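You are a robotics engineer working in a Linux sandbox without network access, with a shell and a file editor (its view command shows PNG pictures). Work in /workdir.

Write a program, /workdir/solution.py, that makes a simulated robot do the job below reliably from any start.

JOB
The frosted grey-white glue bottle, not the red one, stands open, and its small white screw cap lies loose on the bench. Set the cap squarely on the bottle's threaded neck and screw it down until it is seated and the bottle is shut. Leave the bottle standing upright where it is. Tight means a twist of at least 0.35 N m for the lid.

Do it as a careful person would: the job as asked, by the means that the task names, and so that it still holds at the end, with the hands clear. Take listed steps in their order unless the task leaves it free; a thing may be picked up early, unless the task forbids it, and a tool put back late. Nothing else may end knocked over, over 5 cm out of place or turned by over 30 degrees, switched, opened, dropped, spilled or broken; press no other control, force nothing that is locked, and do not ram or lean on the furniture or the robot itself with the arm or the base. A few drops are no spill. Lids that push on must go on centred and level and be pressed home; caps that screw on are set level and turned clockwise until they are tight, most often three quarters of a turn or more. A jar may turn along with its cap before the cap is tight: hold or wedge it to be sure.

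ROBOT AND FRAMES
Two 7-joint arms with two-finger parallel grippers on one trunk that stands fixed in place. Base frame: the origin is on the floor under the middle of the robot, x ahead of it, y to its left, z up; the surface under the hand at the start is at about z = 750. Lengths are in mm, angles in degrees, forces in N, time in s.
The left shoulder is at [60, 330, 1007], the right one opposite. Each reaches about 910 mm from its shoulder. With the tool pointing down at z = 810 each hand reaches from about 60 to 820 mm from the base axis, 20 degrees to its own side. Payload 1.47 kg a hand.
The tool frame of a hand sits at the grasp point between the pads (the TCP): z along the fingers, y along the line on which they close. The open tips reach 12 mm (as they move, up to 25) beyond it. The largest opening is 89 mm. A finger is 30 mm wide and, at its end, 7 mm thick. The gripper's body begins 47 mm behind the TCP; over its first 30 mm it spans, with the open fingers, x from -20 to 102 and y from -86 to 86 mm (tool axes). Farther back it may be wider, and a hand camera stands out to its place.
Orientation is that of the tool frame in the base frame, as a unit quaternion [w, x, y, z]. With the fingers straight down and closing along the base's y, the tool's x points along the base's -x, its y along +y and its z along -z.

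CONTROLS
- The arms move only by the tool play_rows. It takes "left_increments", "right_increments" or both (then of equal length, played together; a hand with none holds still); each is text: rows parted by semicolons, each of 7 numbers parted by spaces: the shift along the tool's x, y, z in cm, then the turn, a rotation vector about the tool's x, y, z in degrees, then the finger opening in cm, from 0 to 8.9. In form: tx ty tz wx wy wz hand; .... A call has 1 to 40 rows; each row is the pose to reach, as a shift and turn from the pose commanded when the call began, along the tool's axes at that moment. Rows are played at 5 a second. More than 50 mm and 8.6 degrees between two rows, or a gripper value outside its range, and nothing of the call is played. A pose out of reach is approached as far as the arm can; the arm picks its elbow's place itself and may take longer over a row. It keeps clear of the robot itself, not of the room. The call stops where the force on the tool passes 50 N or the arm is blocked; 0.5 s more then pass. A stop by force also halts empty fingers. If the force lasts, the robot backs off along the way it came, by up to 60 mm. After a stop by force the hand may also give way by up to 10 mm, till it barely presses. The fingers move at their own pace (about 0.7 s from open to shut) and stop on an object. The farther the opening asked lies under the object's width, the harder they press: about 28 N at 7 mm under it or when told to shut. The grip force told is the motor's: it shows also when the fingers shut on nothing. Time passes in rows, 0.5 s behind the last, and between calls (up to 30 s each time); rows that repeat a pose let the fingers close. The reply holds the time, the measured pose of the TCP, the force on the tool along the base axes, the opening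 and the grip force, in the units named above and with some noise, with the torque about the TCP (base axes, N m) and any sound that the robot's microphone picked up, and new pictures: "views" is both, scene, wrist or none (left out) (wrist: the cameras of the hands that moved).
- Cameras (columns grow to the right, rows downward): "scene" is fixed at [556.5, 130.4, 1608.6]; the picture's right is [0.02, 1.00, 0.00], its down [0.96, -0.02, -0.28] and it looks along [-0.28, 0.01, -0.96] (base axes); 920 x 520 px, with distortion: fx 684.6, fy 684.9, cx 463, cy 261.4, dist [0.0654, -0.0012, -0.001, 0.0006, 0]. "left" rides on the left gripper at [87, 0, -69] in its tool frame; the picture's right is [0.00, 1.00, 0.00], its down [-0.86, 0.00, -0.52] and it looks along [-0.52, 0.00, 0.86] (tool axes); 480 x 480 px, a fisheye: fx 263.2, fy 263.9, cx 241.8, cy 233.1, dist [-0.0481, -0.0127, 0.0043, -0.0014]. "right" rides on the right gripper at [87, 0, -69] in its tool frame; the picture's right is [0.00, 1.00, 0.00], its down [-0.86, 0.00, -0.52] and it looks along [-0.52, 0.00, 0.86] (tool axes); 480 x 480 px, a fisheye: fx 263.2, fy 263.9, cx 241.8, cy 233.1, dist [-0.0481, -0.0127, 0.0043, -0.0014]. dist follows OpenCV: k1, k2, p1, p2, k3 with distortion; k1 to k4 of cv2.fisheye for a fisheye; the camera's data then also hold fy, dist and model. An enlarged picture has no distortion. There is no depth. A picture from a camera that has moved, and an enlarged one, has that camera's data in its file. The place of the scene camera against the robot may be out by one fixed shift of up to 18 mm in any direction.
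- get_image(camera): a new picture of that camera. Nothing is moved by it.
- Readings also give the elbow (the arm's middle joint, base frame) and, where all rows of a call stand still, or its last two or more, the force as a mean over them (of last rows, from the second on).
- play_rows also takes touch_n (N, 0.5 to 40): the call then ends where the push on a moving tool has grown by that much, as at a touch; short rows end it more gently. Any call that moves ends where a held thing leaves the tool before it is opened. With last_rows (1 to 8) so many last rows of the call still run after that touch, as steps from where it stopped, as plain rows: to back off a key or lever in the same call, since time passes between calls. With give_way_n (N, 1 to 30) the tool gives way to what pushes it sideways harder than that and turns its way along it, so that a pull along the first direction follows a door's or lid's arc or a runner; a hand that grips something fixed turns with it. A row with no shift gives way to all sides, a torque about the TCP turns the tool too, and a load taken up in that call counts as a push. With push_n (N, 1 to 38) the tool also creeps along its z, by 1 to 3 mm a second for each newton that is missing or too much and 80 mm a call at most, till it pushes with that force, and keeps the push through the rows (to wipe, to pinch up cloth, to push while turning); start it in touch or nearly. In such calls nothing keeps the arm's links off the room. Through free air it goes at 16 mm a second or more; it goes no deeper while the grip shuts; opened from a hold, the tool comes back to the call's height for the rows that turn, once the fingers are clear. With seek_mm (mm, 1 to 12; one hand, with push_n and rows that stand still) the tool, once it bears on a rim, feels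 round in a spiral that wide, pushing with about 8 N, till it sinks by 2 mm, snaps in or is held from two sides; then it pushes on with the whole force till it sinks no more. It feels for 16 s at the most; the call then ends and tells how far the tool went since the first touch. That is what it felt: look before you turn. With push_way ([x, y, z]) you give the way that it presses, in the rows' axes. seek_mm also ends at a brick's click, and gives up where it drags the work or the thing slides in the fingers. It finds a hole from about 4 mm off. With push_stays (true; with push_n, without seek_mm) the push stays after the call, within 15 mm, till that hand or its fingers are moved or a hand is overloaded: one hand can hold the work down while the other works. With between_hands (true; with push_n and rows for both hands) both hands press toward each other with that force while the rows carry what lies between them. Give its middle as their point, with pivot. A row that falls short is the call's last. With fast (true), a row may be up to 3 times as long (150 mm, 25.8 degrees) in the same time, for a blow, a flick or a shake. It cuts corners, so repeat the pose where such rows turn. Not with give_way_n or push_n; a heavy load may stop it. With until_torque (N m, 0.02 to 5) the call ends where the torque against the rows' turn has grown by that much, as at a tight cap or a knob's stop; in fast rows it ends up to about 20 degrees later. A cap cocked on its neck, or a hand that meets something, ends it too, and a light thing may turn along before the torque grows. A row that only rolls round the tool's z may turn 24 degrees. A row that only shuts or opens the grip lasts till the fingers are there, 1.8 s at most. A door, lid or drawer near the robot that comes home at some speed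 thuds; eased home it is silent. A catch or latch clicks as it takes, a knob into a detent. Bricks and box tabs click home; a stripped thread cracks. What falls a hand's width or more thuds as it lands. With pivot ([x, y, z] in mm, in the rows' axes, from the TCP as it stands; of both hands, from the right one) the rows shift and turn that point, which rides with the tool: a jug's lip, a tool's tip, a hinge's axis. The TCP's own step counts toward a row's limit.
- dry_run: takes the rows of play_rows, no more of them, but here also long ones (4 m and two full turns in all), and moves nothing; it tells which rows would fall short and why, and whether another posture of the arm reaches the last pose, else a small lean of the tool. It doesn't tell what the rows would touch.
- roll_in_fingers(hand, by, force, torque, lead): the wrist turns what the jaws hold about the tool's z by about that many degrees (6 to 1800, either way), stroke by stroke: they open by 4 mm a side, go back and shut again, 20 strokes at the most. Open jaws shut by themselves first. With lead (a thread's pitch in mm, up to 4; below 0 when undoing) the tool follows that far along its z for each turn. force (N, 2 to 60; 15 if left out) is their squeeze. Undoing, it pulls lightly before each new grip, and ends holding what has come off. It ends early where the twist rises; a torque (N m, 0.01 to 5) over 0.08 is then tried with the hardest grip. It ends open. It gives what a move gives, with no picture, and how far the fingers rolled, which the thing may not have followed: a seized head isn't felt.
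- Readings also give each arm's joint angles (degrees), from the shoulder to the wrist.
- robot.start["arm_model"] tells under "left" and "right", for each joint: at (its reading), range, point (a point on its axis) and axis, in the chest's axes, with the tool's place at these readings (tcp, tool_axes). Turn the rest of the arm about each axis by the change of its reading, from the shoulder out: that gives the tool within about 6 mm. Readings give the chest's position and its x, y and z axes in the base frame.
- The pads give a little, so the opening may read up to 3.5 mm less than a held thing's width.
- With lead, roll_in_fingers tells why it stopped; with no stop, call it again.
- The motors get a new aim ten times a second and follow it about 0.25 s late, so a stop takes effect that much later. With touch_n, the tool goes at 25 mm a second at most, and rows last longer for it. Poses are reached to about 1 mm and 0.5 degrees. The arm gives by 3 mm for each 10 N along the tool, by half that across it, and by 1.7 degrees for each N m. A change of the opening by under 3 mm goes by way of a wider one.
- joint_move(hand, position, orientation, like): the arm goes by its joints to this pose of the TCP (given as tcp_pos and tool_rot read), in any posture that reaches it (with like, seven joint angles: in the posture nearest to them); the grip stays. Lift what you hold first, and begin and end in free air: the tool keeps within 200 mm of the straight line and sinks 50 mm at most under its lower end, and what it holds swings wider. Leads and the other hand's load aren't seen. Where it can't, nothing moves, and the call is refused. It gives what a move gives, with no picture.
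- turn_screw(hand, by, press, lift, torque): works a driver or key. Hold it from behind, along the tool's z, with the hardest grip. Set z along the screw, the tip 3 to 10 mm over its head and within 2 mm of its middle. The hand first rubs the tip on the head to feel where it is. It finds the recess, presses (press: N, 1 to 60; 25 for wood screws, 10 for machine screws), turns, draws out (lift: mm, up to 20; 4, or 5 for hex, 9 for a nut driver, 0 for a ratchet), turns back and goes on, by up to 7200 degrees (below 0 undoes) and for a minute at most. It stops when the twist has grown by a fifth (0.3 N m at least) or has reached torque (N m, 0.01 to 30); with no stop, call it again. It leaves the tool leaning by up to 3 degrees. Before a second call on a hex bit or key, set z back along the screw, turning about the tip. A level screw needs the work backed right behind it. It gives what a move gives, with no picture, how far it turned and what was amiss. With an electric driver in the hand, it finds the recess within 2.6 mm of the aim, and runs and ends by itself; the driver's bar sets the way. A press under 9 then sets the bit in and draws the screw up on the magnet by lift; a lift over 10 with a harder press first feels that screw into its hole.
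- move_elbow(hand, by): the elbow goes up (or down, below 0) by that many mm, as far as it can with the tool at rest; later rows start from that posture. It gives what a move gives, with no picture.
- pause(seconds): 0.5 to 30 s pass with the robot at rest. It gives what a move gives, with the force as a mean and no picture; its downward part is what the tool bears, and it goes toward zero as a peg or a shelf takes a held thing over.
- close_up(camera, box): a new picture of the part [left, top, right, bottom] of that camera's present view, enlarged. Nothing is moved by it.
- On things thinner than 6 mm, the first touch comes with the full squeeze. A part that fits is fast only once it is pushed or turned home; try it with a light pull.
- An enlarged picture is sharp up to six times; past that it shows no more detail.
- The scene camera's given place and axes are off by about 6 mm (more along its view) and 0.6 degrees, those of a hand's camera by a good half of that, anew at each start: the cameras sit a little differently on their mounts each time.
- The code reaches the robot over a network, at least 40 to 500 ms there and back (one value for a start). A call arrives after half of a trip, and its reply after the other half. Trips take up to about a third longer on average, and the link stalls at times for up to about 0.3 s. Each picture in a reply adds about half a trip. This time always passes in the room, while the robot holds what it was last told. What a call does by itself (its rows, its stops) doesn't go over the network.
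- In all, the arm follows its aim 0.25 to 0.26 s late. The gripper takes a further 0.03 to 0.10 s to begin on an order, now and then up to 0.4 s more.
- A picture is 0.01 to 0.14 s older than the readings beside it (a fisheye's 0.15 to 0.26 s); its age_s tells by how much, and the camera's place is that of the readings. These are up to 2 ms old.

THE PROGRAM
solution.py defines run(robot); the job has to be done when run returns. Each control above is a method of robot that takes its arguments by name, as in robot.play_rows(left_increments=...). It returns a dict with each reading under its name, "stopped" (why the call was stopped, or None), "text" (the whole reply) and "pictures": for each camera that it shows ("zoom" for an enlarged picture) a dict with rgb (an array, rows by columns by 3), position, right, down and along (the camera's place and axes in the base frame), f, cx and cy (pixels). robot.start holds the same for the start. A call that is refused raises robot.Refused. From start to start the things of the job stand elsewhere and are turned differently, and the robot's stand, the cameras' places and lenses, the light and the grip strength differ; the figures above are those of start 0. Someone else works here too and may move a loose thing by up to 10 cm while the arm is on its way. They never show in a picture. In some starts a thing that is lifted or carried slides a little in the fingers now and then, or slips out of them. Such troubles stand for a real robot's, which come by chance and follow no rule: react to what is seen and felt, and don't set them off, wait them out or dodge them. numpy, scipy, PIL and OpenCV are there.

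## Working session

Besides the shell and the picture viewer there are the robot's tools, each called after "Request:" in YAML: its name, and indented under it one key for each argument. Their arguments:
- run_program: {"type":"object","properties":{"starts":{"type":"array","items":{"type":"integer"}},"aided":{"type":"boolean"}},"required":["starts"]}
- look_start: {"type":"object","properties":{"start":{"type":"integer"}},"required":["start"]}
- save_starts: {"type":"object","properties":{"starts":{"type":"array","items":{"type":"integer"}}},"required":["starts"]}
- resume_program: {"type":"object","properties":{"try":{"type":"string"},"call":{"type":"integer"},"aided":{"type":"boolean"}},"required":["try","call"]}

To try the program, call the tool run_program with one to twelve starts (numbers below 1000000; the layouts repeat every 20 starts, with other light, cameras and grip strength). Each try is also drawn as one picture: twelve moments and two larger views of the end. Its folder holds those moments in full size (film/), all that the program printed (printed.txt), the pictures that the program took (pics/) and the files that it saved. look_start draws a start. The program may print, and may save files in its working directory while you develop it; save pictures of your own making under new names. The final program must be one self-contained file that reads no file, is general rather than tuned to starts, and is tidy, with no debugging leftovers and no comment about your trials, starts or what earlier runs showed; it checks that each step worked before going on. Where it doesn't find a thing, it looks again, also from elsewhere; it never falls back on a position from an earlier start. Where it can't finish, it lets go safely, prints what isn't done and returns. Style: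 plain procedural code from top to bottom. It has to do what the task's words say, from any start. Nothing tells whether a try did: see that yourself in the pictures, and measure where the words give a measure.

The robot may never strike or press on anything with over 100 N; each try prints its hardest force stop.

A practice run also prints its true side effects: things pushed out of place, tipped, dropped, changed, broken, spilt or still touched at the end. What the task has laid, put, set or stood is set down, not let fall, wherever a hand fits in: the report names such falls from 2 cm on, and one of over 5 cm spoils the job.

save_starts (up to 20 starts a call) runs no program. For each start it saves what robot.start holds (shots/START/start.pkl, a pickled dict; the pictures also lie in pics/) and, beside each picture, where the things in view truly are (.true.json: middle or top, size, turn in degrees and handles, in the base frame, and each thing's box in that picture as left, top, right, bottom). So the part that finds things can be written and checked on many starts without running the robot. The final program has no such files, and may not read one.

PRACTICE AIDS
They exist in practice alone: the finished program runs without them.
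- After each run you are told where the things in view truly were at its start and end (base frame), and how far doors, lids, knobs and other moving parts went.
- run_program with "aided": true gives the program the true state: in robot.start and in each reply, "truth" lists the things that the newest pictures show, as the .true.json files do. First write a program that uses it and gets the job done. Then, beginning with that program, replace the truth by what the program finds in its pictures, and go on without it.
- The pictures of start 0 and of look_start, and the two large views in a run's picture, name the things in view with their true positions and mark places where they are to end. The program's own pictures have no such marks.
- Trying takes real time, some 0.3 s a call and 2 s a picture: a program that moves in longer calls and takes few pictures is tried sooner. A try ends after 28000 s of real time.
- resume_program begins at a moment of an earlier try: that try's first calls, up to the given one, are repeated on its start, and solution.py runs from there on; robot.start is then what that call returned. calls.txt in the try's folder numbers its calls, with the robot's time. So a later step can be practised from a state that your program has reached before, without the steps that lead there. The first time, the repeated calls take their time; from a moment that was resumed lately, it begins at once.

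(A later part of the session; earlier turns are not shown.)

```bash
cd /workdir && cp dev/main.py solution.py && python3 -c "import solution; print('ok')" && wc solution.py && cat solution.py
```

```text
ok
  792  5011 36574 solution.py
"""Screw the loose cap onto the open glue bottle.

One hand fetches the cap, sets it on the neck and turns it; the other holds the bottle from the
side and watches the neck with its camera. Things are found by matching their outlines to the
edges in the pictures. A step that fails raises RuntimeError: the hands then draw back, and the
work goes on from a fresh look at the bench. Lengths are in mm and angles in degrees.
"""
import cv2
import numpy as np
from scipy.spatial.transform import Rotation

UP = np.array([0.0, 0.0, 1.0])
SIDE = {"left": 1, "right": -1}
OTHER = {"left": "right", "right": "left"}

BENCH = 750
MOUTH = BENCH + 123
WAIST = BENCH + 62      # where the bottle is held
TRAVEL = BENCH + 200    # a hand at this height carries the cap clear of the bottles
SUNK, SEATED = -1, -4   # the cap's middle over the mouth: resting on the thread, and screwed home
TIGHT = 0.5             # N m, with a margin over the 0.35 that is asked for

TIPS = 25               # the fingertips beyond the TCP when they hold the cap
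PINCH = 18.5            # the cap's middle beyond the TCP in a grip from above
SHUT, AJAR, WIDE = 0, 46, 89
HOLD_LEAN = 82
HAND_BOXES = np.array([[[-16, 14, -10], [16, 34, TIPS]], [[-16, -34, -10], [16, -14, TIPS]],
                       [[-20, -66, -70], [20, 66, -10]], [[-56, -60, -250], [40, 60, -62]],
                       [[20, -22, -90], [102, 22, -47]]])
UPRIGHT_JOINTS = [15, -10, 0, 120, 0, 70, 15]
LOOKOUTS = [(420, 230, 0), (330, 170, 0), (530, 260, 0), (380, 380, -60)]   # left hand's x, y, yaw

# A shape is a list of turned parts: (brighter +1, darker -1 or either 0, [(radius, height), ...]).
BODY = [(0, [(25.5, -123), (27.5, -120), (27.5, -41), (25.5, -35.5), (12, -16.5)])]
NECK = [(1, [(13.4, -16.9), (13.8, -16.4), (13.8, -15.8), (13.4, -15.3)]), (0, [(11.1, -15.2), (11.1, 0)])]
CAP = [(0, [(13.7, -7.8), (13.7, 7.8)])]
BORE = [(-1, [(11.4, 8)])]
MATCH = 0.4             # the least score of an outline that counts as seen

CELL = 2.0
MAP = np.stack(np.meshgrid(np.arange(140, 780, CELL), np.arange(-600, 600, CELL), indexing="ij"), -1)
MAP = np.dstack([MAP, np.full(MAP.shape[:2], BENCH + 8.0)])


# ---- Geometry

def require(condition, complaint):
    if not condition:
        raise RuntimeError(complaint)


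def unit(vector):
    return vector / (np.linalg.norm(vector, axis=-1, keepdims=True) + 1e-9)


def toward(yaw):
    return np.array([np.cos(np.radians(yaw)), np.sin(np.radians(yaw)), 0.0])


def heading(vector):
    return np.degrees(np.arctan2(vector[1], vector[0]))


def wrap(angle):
    return (angle + 180) % 360 - 180


def level(point, z):
    return np.array([point[0], point[1], z], float)


def apart(a, b):
    return np.hypot(a[..., 0] - b[0], a[..., 1] - b[1])


def attitude(yaw, lean=0):
    """Tool axes with the camera side toward yaw and the fingers swung up to that side by lean."""
    c, s = np.cos(np.radians(lean)), np.sin(np.radians(lean))
    x, z = c * toward(yaw) + s * UP, s * toward(yaw) - c * UP
    return np.column_stack([x, np.cross(z, x), z])


def shoulder(arm):
    return np.array([60.0, 330.0 * SIDE[arm], 1007.0])


def arm_beside(point):
    return "left" if point[1] > 0 else "right"


def bearing(arm, point):
    return heading(point - shoulder(arm))


def pose(reading, arm):
    w, x, y, z = reading[arm + "_tool_rot"]
    return np.array(reading[arm + "_tcp_pos"], float), Rotation.from_quat([x, y, z, w]).as_matrix()


def stance(rig, arm):
    """The hand's place, yaw and lean as measured last."""
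    place, axes = pose(rig["now"], arm)
    return place, heading(np.cross(UP, axes[:, 1])), np.degrees(np.arctan2(axes[2, 0], -axes[2, 2]))


def posture(rig, arm, target, axes, like, stiffness):
    """Joint angles near `like` for a pose, the joints' places, and how much leeway the arm has left."""
    model = rig["robot"].start["arm_model"][arm]
    joints, weight = np.array(like, float), np.diag(np.square(stiffness))
    for _ in range(30):
        turn, shift, points, lines = np.eye(3), np.array(rig["now"]["chest position"]), [], []
        for point, line, change in zip(np.array(model["point"]), unit(np.array(model["axis"])), joints - model["at"]):
            points.append(turn @ point + shift)
            lines.append(turn @ line)
            step = cv2.Rodrigues(line * np.radians(change))[0]
            turn, shift = turn @ step, shift + turn @ (point - step @ point)
        tcp = turn @ model["tcp"] + shift
        error = np.r_[target - tcp, 200 * cv2.Rodrigues(axes @ np.array(model["tool_axes"]) @ turn.T)[0].ravel()]
        slope = np.hstack([np.cross(lines, tcp - np.array(points)), 200 * np.array(lines)])
        change = np.degrees(np.linalg.solve(slope @ slope.T + weight + 100 * np.eye(7),
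                                            slope @ error + weight @ np.radians(like - joints)))
        joints += change * 20 / max(20, abs(change).max())
    low, high = np.array(model["range"]).T
    leeway = min(3 * (joints - low).min(), 3 * (high - joints).min(), 120 - 20 * np.linalg.norm(error))
    return joints, np.array(points), leeway


def clearance(place, axes, bottle):
    """The gap between a hand in this pose and the bottle."""
    heights, radii = np.array([-110, -90, -70, -50, -40, -25, -10]), np.array([28, 28, 28, 28, 28, 20, 14])
    spine = ((bottle + heights[:, None] * UP - place) @ axes)[:, None]
    gaps = np.linalg.norm(spine - np.clip(spine, HAND_BOXES[:, 0], HAND_BOXES[:, 1]), axis=-1)
    return (gaps - radii[:, None]).min()


# ---- Pictures

def project(cam, points):
    x, y, z = np.moveaxis((points - cam["position"]) @ np.array([cam["right"], cam["down"], cam["along"]]).T, -1, 0)
    if cam.get("model") == "fisheye":
        off = np.hypot(x, y) + 1e-9
        angle = np.arctan2(off, z)
        scale = angle * np.polyval([*cam["dist"][::-1], 1], angle ** 2) / off
    else:
        scale = 1 / np.maximum(z, 1)
    return np.stack([cam["cx"] + cam["f"] * x * scale, cam["cy"] + cam.get("fy", cam["f"]) * y * scale], -1)


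def sample(image, cam, points):
    return cv2.remap(image, project(cam, points).astype(np.float32), None, cv2.INTER_LINEAR)


def drop_to(cam, point, z):
    """Where the line of sight through the point has the height z."""
    ray = point - cam["position"]
    return cam["position"] + ray * (z - cam["position"][2]) / ray[2]


def outline(cam, shape, centre, axis=UP, spacing=2.0):
    """Points on the shape's visible edges, their outward normals in the picture, and the contrast due."""
    eye = cam["position"] - centre
    height = eye @ axis
    near = unit(eye - height * axis + 1e-6)
    away = eye @ near
    points, tangents, signs = [], [], []
    for sign, profile in shape:
        profile = np.array([(0, profile[0][1]), *profile, (0, profile[-1][1])], float)
        faces = unit(np.diff(profile, axis=0)[:, ::-1] * [1, -1])
        for (r, z), (next_r, next_z), below, above in zip(profile[1:-1], profile[2:], faces[:-1], faces[1:]):
            a = np.linspace(-np.pi, np.pi, int(2 * np.pi * r / spacing), endpoint=False)
            sees_below, sees_above = (f[0] * (away * np.cos(a) - r) + f[1] * (height - z) > 0 for f in (below, above))
            rim = sees_below != sees_above
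            shown = rim | (sees_below & (below @ above < 0.5))
            points.append(np.c_[r * np.cos(a), r * np.sin(a), 0 * a + z][shown])
            tangents.append((np.c_[-np.sin(a), np.cos(a), 0 * a] * np.where(sees_above, 1, -1)[:, None])[shown])
            signs.append(sign * rim[shown])
            cos = (r - above[1] * (height - z) / (above[0] + 1e-9)) / (away + 1e-9)
            if next_r > 0 and abs(cos) < 1:
                share = np.linspace(0, 1, 2 * int(np.hypot(next_r - r, next_z - z) / spacing) + 1)[1::2, None]
                for way in (1, -1):
                    out = np.array([cos, way * np.sqrt(1 - cos ** 2), 0])
                    flank = (next_r - r) * out + (next_z - z) * UP
                    points.append(r * out + z * UP + share * flank)
                    tangents.append(way * unit(flank) + 0 * share)
                    signs.append(np.full(len(share), sign))
    frame = np.array([near, np.cross(axis, near), axis])
    points, tangents = centre + np.vstack(points) @ frame, np.vstack(tangents) @ frame
    along = project(cam, points + 0.1 * tangents) - project(cam, points)
    return points, unit(along[:, ::-1] * [-1, 1]), np.concatenate(signs)


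def gradients(cam, blur):
    """The picture's gradients, scaled so that an edge reads as its relative contrast."""
    grey = cv2.GaussianBlur(np.log(cam["rgb"].mean(2, dtype=np.float32) + 12), (0, 0), blur)
    return np.dstack([cv2.Sobel(grey, -1, 1, 0), cv2.Sobel(grey, -1, 0, 1)]) * float(0.31 * np.hypot(blur, 0.8))


def match(cam, gradient, edges, shifts):
    """For each shift of the outline, how well the picture's edges run along it (1 at best)."""
    points, normals, signs = edges
    found = sample(gradient, cam, points + shifts[:, None])
    across = found[..., 0] * normals[:, 0] + found[..., 1] * normals[:, 1]
    along = found[..., 0] * normals[:, 1] - found[..., 1] * normals[:, 0]
    agreement = np.where(signs == 0, abs(across) - abs(along), -signs * across)
    return (agreement / np.sqrt(across ** 2 + along ** 2 + 0.08 ** 2)).mean(1)


def lattice(counts):
    return np.stack(np.meshgrid(*[np.arange(-n, n + 1.0) for n in counts]), -1).reshape(-1, 3)


def peaks(points, scores, spacing, count):
    """The best few (score, point) pairs that lie well apart."""
    found, scores = [], scores.copy()
    while len(found) < count and scores.max() > -1:
        best = scores.argmax()
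        found.append((scores[best], points[best]))
        scores[np.linalg.norm(points - points[best], axis=1) < spacing] = -1
    return found


def fit(cam, shape, guess, span, axis=UP, depth=12, step=1.2, finest=0.15, rivals=4, slack=200):
    """(score, place) of the shape, sought within span across the line of sight and depth along it.

    A place loses more of its score the farther it lies to the side of the guess: 0.1 at slack.
    """
    ray = unit(guess - cam["position"])
    across = unit(np.cross(ray, cam["down"]))
    basis = np.array([across, np.cross(ray, across), 3 * ray])
    pixels = cam["f"] / np.linalg.norm(guess - cam["position"])
    counts, found = np.ceil(np.array([span, span, depth / 3]) / step), [(0, guess)]
    while step >= finest:
        shifts = lattice(counts) * step @ basis
        gradient = gradients(cam, max(1.0, 0.4 * step * pixels))
        places = np.vstack([place + shifts for _, place in found])
        scores = np.concatenate([match(cam, gradient, outline(cam, shape, place, axis), shifts) for _, place in found])
        found = peaks(places, scores - 0.1 * (apart(places, guess) / slack) ** 2, 4, rivals)
        step, counts = step / 2, np.where(counts > 0, 3, 0)
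    return found[0]


def fit_loose_cap(cam, guess):
    """(score, middle, axis) of a cap that lies flat or on its side; the axis points to the end in view."""
    score, place = fit(cam, CAP, level(guess, BENCH + 8), 20, finest=0.3)
    flat = score, drop_to(cam, place, BENCH + 8), UP
    if score > 0.6:
        return flat
    place, yaw = level(guess, BENCH + 14), 0
    for turns, span, depth, step in ((range(0, 180, 15), 20, 0, 1.5), (range(-9, 10, 3), 2, 12, 0.75)):
        tries = [(*fit(cam, CAP, place, span, toward(yaw + turn), depth, step, step / 2, 1), yaw + turn)
                 for turn in turns]
        score, place, yaw = max(tries, key=lambda entry: entry[0])
    axis = toward(yaw) * np.sign(toward(yaw) @ (cam["position"] - place))
    return flat if flat[0] > score else (score, drop_to(cam, place, BENCH + 14), axis)


def is_red(cam, bottle):
    body = bottle - 70 * UP + lattice((3, 3, 3))[None] * [7, 7, 12]
    red, green, _ = (sample(cam["rgb"], cam, body)[0] / np.median(cam["rgb"], (0, 1))).T
    return np.mean(red > 1.2 * green + 0.05) > 0.15


def is_pale(cam, cap):
    whiteness = cam["rgb"].min(2)
    inside = sample(whiteness, cam, cap + 2 * lattice((4, 4, 4))[None])
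    return np.percentile(inside, 80) > 0.46 * np.percentile(whiteness, 90)


def scan(cam, shape, z, step):
    """Places all over the bench, at the height z, and how well the shape fits at each."""
    gradient, shifts = gradients(cam, 0.4 * step), lattice((21 // step + 1, 21 // step + 1, 0)) * step
    tiles = [level(point, z) for point in MAP[11::22, 11::22].reshape(-1, 3)]
    tiles = [tile for tile in tiles if unit(tile - cam["position"]) @ cam["along"] > 0.45]
    scores = [match(cam, gradient, outline(cam, shape, tile, spacing=4), shifts) for tile in tiles]
    return np.vstack([tile + shifts for tile in tiles]), np.concatenate(scores)


def bench_map(cam):
    """For each cell of MAP: whether it shows the bench, and how much darker than the bench around it."""
    grey = sample(cam["rgb"].mean(2).astype(np.uint8), cam, MAP)
    around = cv2.medianBlur(grey, 85) + 1.0
    lit = around > 0.55 * np.percentile(around, 95)
    return lit, np.clip(1 - grey / around, -0.1, 0.2) * lit


def cap_candidates(cams, bottle):
    """Places worth a closer look, taken by turns: small dark-rimmed spots on bare bench, and cap-like outlines."""
    radius = CELL * np.hypot(*np.mgrid[-20:21, -20:21])
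    spot, ring = radius < 20, (radius > 27) & (radius < 40)
    spots, outlines = 0, []
    for cam in cams:
        lit, dark = bench_map(cam)
        hidden = np.array([drop_to(cam, point, BENCH + 8) for point in outline(cam, BODY + NECK, bottle)[0]])
        hidden = cv2.convexHull(((hidden - MAP[0, 0])[:, 1::-1] / CELL).astype(np.int32))
        cv2.fillConvexPoly(dark, hidden, 0)
        inside = cv2.filter2D(abs(dark), -1, spot / spot.sum())
        outside = cv2.filter2D(np.where(lit, np.maximum(dark, -0.3 * dark), 0.06), -1, ring / ring.sum())
        spots = spots + np.maximum(0, inside - 3 * outside)
        outlines += [(score, place) for score, place in peaks(*scan(cam, CAP, BENCH + 8, 2), 35, 8)
                     if cv2.pointPolygonTest(hidden, ((place - MAP[0, 0])[1::-1] / CELL).tolist(), False) < 0]
    guesses = []
    for pair in zip(peaks(MAP.reshape(-1, 3), spots.ravel(), 35, 6), sorted(outlines, key=lambda entry: -entry[0])):
        guesses += [place for _, place in pair if all(apart(place, other) > 12 for other in guesses)]
    return guesses


def free_room(cams, bottle, cap):
    """For each cell of MAP, the distance to the nearest thing or edge of the bench."""
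    bare = np.zeros(MAP.shape[:2], bool)
    for lit, dark in map(bench_map, cams):
        bare |= lit & (cv2.dilate(cv2.blur(dark, (3, 3)), np.ones((9, 9))) < 0.15)
    if cap is not None:
        bare |= apart(MAP, cap) < 45
    bare &= apart(MAP, bottle) > 30
    return CELL * cv2.distanceTransform(np.pad(bare, 1).astype(np.uint8), cv2.DIST_L2, 5)[1:-1, 1:-1]


# ---- Moves

def increments(rig, arm, rows):
    """Rows of (shift, turn) at the hand's present opening, as the robot takes them."""
< truncated lines 325-473 >
...       return bottle, None, free_room(cams, bottle, None)
        cap = find_cap(rig, cams, bottle)
        if cap is not None:
            return bottle, cap, free_room(cams, bottle, cap[0])
    raise LookupError("the open glue bottle is not to be seen" if bottle is None else "the loose cap is not to be seen")


def opposite_looks(rig, arm, point, yaw):
    """Two pictures from above with the hand turned half round between them: the camera's error cancels."""
    middle = bearing(arm, point)
    first = np.clip((yaw - middle) % 180, 35, 145)
    for turn in (first - 180, first):
        move(rig, arm, level(point, TRAVEL), middle + turn)
        yield look(rig, arm, point, 42)


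def locate(rig, arm, shape, guess, complaint):
    places = []
    for cam in opposite_looks(rig, arm, guess, bearing(arm, guess) + 90):
        score, place = fit(cam, shape, guess, 22)
        require(score > MATCH, complaint)
        places.append(drop_to(cam, place, guess[2]))
    require(apart(*places) < 32, complaint)
    return np.mean(places, 0)


def inspect_cap(rig, arm, guess, axis, bottle):
    """The loose cap's middle and the way its opening faces."""
    places, axes, bores = [], [], []
    for cam in opposite_looks(rig, arm, guess, heading(bottle - guess) + 90 if axis[2] else heading(axis)):
        score, place, axis = fit_loose_cap(cam, guess)
        require(score > MATCH, "the cap is no longer where it was")
        places.append(place)
        axes.append(axis)
        bores.append(fit(cam, BORE, place, 1.2, axis, depth=0, step=0.4, finest=0.4)[0])
    require(apart(*places) < 28 and abs(axes[0] @ axes[1]) > 0.95, "the cap has moved")
    if axis[2]:
        return np.mean(places, 0), UP if np.mean(bores) > MATCH else -UP
    return np.mean(places, 0), unit(axes[0] - axes[1]) * np.sign(bores[0] - bores[1])


def see(rig, arm, shape, guess, complaint, span=12, least=MATCH, **options):
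    """Where the hand's camera sees a thing that is expected at the guess."""
    score, place = fit(look(rig, arm, guess - 5 * UP, 22 + span), shape, guess, span, **options)
    require(score > least, complaint)
    return place


# ---- Handling the loose cap

def choose_picker(rig, capper, cap):
    """The arm to fetch the cap: the capper if it can, and the other in turn where one keeps missing it."""
    arms = [arm for arm in (capper, OTHER[capper]) if apart(cap, shoulder(arm)) < 675 and SIDE[arm] * cap[1] > -160]
    return arms[rig["misses"] // 2 % len(arms)] if arms else arm_beside(cap)


def plan_pick(rig, arm, cap, opening, bottle):
    """How to take the cap: yaw, lean, its middle in the tool frame, and the lean for laying it down.

    An upright cap with room around it is taken from straight above and is ready to go on. Any
    other is laid down again on open bench. One that lies the wrong way up is taken with the hand
    leaning, where that can be done; the opposite lean then tips it over by a quarter turn.
    """
    yaws = bearing(arm, cap) + np.arange(-150, 151, 15)
    if opening[2] < 0:
        options = [(0, yaw, 0, (0, 0, PINCH), None) for yaw in yaws]
        options += [(22, yaw, -30, (2, 0, 24.5), -30) for yaw in yaws]
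    elif opening[2] > 0:
        options = [(0, yaw, -36, (4, 0, 24.5), 58) for yaw in yaws]
        options += [(22, yaw, 0, (0, 0, PINCH), 0) for yaw in yaws]
    else:
        yaws = heading(-opening) + np.arange(0, 360, 90)
        options = [(0, yaws[0], -30, (0, 0, 20), 50)]
        options += [(22, yaw, lean, (0, 0, 20), lean) for yaw in yaws for lean in (0, -30)]
    rated = []
    for detour, yaw, lean, grip, lay in options:
        place = cap - attitude(yaw, lean) @ grip
        gap, turn = clearance(place, attitude(yaw, lean), bottle), wrap(yaw - bearing(arm, cap))
        if gap > 0 and abs(turn) < 151:
            rated.append((min(gap, 30) + 2 * min(gap, 8) - abs(turn) / 40 - detour, place, yaw, lean, grip, lay))
    for _, place, yaw, lean, grip, lay in sorted(rated, key=lambda entry: -entry[0]):
        if reaches(rig, arm, place, yaw, lean):
            return yaw, lean, grip, lay
    raise RuntimeError(f"the {arm} hand cannot get at the cap")


def take_cap(rig, arm, cap, yaw, lean=0, grip=(0, 0, PINCH), lay=None, axis=UP):
    """Come down on the cap, with a last look on the way, and grip it."""
    place = cap - attitude(yaw, lean) @ grip
    fingers(rig, arm, AJAR)
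    move(rig, arm, level(place, TRAVEL), yaw, lean)
    move(rig, arm, place + 40 * UP, yaw, lean, within=1, touch_n=5)
    see(rig, arm, CAP, cap, "the cap is no longer under the hand", axis=axis)
    move(rig, arm, place, yaw, lean, within=1, touch_n=5)
    require(13 < fingers(rig, arm, SHUT) < 30, "the fingers have missed the cap")
    rig["load"][arm] = {"grip": grip, "lay": lay, "origin": (place, yaw, lean)}


def plan_lay(rig, arm, bottle, room):
    """The hand's place, yaw and lean that put the cap on open bench, near the middle between the arms."""
    load, reach = rig["load"][arm], apart(MAP, shoulder(arm))
    rating = np.minimum(room, 150) - 0.3 * apart(MAP, (bottle[0], 0)) - 2 * abs(reach - np.clip(reach, 420, 540))
    lean = load["lay"] or 0
    for _, spot in peaks(MAP.reshape(-1, 3) + 6 * UP, rating.ravel(), 50, 4):
        yaws = bearing(arm, spot) + np.array([-70, 70])
        for yaw in sorted(yaws, key=lambda yaw: -apart(spot - 150 * attitude(yaw, lean)[:, 2], bottle)):
            place = spot - attitude(yaw, lean) @ load["grip"]
            if clearance(place, attitude(yaw, lean), bottle) > 15 and reaches(rig, arm, place, yaw, lean):
                return place, yaw, lean
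    raise RuntimeError(f"the {arm} hand cannot lay the cap down from here")


def let_go(rig, arm):
    """Take the weight of the hand off the cap, open and rise."""
    place, yaw, lean = stance(rig, arm)
    glide(rig, arm, place + 0.5 * UP, yaw, lean)
    fingers(rig, arm, AJAR)
    draw_back(rig, arm)


def lay_cap_down(rig, arm, place, yaw, lean):
    move(rig, arm, level(place, TRAVEL), yaw, lean)
    move(rig, arm, place + 20 * UP, yaw, lean)
    require(glide(rig, arm, place - 25 * UP, yaw, lean, pace=3, touch_n=2), "the cap has not met the bench")
    let_go(rig, arm)


# ---- Holding the bottle

def plan_hold(rig, arm, bottle):
    """The heading for a grip from the side that leaves the arm most leeway, and the joints to begin with."""
    rated = []
    for like, slants in (([50, 45, -35, 120, 120, 95, -140], (35, 45, 55, 65)),
                         ([-5, 58, 48, 112, 40, 65, -140], (65, 75, 85, 95))):
        for slant in slants:
            yaw = bearing(arm, bottle) - SIDE[arm] * slant
            joints, stiffness, margins = like, [1, 6, 6, 1, 12, 6, 22], []
            for back, rise in ((0, 0), (110, 0), (130, 95), (150, 190)):
                place = level(bottle, WAIST + rise) - back * toward(yaw)
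                joints, points, leeway = posture(rig, arm, place, attitude(yaw, HOLD_LEAN), joints, stiffness)
                stiffness = [5] * 7
                elbow, wrist = points[3:5]
                upper_arm, forearm = np.linspace(points[0], elbow, 9), np.linspace(elbow, wrist, 9)
                margins += [leeway, apart(upper_arm, (-110, 0)).min() - 100, apart(forearm, bottle).min() - 130,
                            2 * (wrist[2] - BENCH - 100), max(560, bottle[0] + 100) - wrist[0],
                            340 - 2 * joints[3], 2 * abs(joints[5])]
            rated.append((min(margins), yaw, joints))
    return max(rated, key=lambda entry: entry[0])[1:]


def hold_bottle(rig, arm, bottle, yaw, joints):
    """Come at the bottle from the side, making sure at each stage that it is still there, and grip it."""
    waist, way = level(bottle, WAIST), toward(yaw)
    fingers(rig, arm, WIDE)
    swing(rig, arm, waist - 150 * way + 190 * UP, yaw, HOLD_LEAN, joints)
    for back in (110, 50, 6):
        see(rig, arm, NECK, bottle, "the bottle is no longer where it was")
        move(rig, arm, waist - back * way, yaw, HOLD_LEAN, within=1)
    require(49 < fingers(rig, arm, SHUT) < 58, "the fingers have missed the bottle")


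# ---- Capping

def set_cap(rig, arm, bottle, neck, yaw):
    """Line the carried cap up with the neck, as the holder's camera sees both, lower it and let go."""
    def offset():
        require(carries_cap(rig, arm), "the cap has slipped out of the fingers")
        expected = neck + pose(rig["now"], arm)[0] - PINCH * UP - bottle
        return see(rig, OTHER[arm], CAP, expected, "the cap does not show between the fingers",
                   span=18, least=0.3, depth=20, step=0.9, slack=16) - neck

    move(rig, arm, level(bottle, TRAVEL), yaw)
    move(rig, arm, bottle + (PINCH + 23) * UP, yaw, within=1)
    for _ in range(5):
        error = offset() - 13 * UP
        if np.hypot(*error[:2]) < 0.6 and abs(error[2]) < 2:
            break
        move(rig, arm, pose(rig["now"], arm)[0] - np.clip(error, -12, 12), yaw, within=0.6, touch_n=4)
    glide(rig, arm, pose(rig["now"], arm)[0] - 19 * UP, yaw, pace=2, touch_n=3)
    rest = offset()
    if rest[2] > 4.5:
        play(rig, arm, np.zeros((4, 6)), push_n=5, seek_mm=5)
        rest = offset()
    require(np.hypot(*rest[:2]) < 5 and rest[2] < 4.5, "the cap has not gone onto the neck")
    let_go(rig, arm)


def twist(rig, arm):
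    """The torque on the cap, as both wrists feel it."""
    return (rig["now"][arm + "_wrist_torque"][2] - rig["now"][OTHER[arm] + "_wrist_torque"][2]) / 2


def wrist_angle(rig, arm):
    """How far the wrist is wound anticlockwise from the middle of its range."""
    return SIDE[arm] * rig["now"][arm + "_joint angles"][6]


def screw_cap(rig, arm, cap, run_in):
    """One stroke of the wrist, quick over the free run of the thread; the twist that it ends with."""
    take_cap(rig, arm, cap, stance(rig, arm)[1] + 150 - wrist_angle(rig, arm))
    rig["load"][arm] = None
    snug = run_in and roll(rig, arm, 220, 10, push_n=4, until_torque=0.2)
    while not snug and wrist_angle(rig, arm) > -135:
        snug = roll(rig, arm, min(80, 145 + wrist_angle(rig, arm)), 2.5, push_n=4, until_torque=0.2)
    torque = 0
    for _ in range(12):
        if not snug or torque > TIGHT or wrist_angle(rig, arm) < -168:
            break
        stopped = roll(rig, arm, 3, 3)
        require(not stopped, stopped)
        torque = twist(rig, arm)
    draw_back(rig, arm)
    return torque


def unscrew_cap(rig, arm, cap, yaw):
    """Turn a cap that binds back off its thread, and leave it resting on the neck."""
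    take_cap(rig, arm, cap, yaw)
    rig["load"][arm] = None
    rig["now"] = rig["robot"].roll_in_fingers(hand=arm, by=-360, force=30, lead=-4)
    draw_back(rig, arm)


def cap_bottle(rig, arm, bottle, yaw):
    """With the bottle held, put the cap on and screw it home; each step goes by how the cap is seen to sit."""
    holder, torque = OTHER[arm], 0
    neck = see(rig, holder, NECK, bottle, "the neck does not show")
    for attempt in range(10):
        if carries_cap(rig, arm) and attempt >= 3:
            rig["load"][arm]["lay"] = 0
            raise RuntimeError("the cap needs a fresh grip")
        if not carries_cap(rig, arm):
            cam = look(rig, holder, neck, 34)
            require(fit(cam, NECK, neck, 2, depth=3)[0] < 0.5, "the cap has fallen")
            seat = fit(cam, CAP, neck + 2 * UP, 12, slack=4)[1] - neck
            if torque > TIGHT - 0.08 and seat[2] < SEATED + 1.3:
                return
        try:
            if carries_cap(rig, arm):
                set_cap(rig, arm, bottle, neck, yaw)
                continue
            cap = locate(rig, arm, CAP, bottle + seat, "the cap does not show on the neck")
            binds, torque = torque > TIGHT, 0
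            if binds:
                unscrew_cap(rig, arm, cap, yaw)
            elif seat[2] < SUNK + 2:
                torque = screw_cap(rig, arm, level(cap, min(cap[2], MOUTH + SUNK)), run_in=seat[2] > SUNK - 1.3)
            else:
                take_cap(rig, arm, cap, yaw)
                draw_back(rig, arm)
        except RuntimeError as trouble:
            print("Trying again:", trouble)
            draw_back(rig, arm)
    raise LookupError("the cap is not screwed down tight")


def work(rig):
    """One go at the job; False where it has only moved the cap to a better place or turned it over."""
    bottle, cap, room = survey(rig)
    capper = arm_beside(bottle)
    holder = OTHER[capper]
    if cap is None:
        arm = capper if carries_cap(rig, capper) else holder
    else:
        arm = choose_picker(rig, capper, cap[0])
        rig["misses"] += 1
    park(rig, OTHER[arm])
    if arm == capper:
        bottle = locate(rig, arm, NECK, bottle, "the bottle is no longer where it was")
    if cap is not None:
        place, opening = inspect_cap(rig, arm, *cap, bottle)
        take_cap(rig, arm, place, *plan_pick(rig, arm, place, opening, bottle), opening)
        rig["misses"] = 0
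        draw_back(rig, arm)
    require(carries_cap(rig, arm), "the cap has slipped out of the fingers")
    if arm != capper or rig["load"][arm]["lay"] is not None:
        lay_cap_down(rig, arm, *plan_lay(rig, arm, bottle, room))
        return False

    yaw, joints = plan_hold(rig, holder, bottle)
    cap_yaw = min((yaw, yaw + 180), key=lambda angle: abs(wrap(angle - bearing(capper, bottle))))
    beyond = ((MAP - bottle) @ toward(yaw) > 40) & (apart(MAP, bottle) < 130)
    move(rig, capper, level(MAP[beyond][room[beyond].argmax()], TRAVEL), cap_yaw)
    hold_bottle(rig, holder, bottle, yaw, joints)
    cap_bottle(rig, capper, bottle, cap_yaw)
    glide(rig, capper, level(bottle, TRAVEL + 70), stance(rig, capper)[1])
    draw_back(rig, holder)
    cap = bottle + SEATED * UP
    if fit(look(rig, holder, cap, 40), CAP, cap, 15)[0] < MATCH:
        raise LookupError("the cap was screwed tight, but the bottle does not show upright in its place")
    return True


def clear_hands(rig):
    for arm in sorted(SIDE, key=lambda arm: stance(rig, arm)[2]):
        draw_back(rig, arm)


def run(robot):
    rig = {"robot": robot, "now": robot.start, "gap": dict.fromkeys(SIDE, WIDE), "load": dict.fromkeys(SIDE),
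           "setbacks": 0, "misses": 0}
    undone = "the cap is not on the bottle"
    for _ in range(20):
        try:
            if work(rig):
                return
        except (RuntimeError, robot.Refused) as trouble:
            print("Starting over:", trouble)
            rig["setbacks"] += 1
        except LookupError as trouble:
            undone = trouble
            break
        clear_hands(rig)
    print("Not done:", undone)
    clear_hands(rig)
    for arm in SIDE:
        if carries_cap(rig, arm):
            try:
                park(rig, OTHER[arm])
                lay_cap_down(rig, arm, *rig["load"][arm]["origin"])
            except (RuntimeError, robot.Refused) as trouble:
                print("The cap could not be laid back:", trouble)
                draw_back(rig, arm)
```

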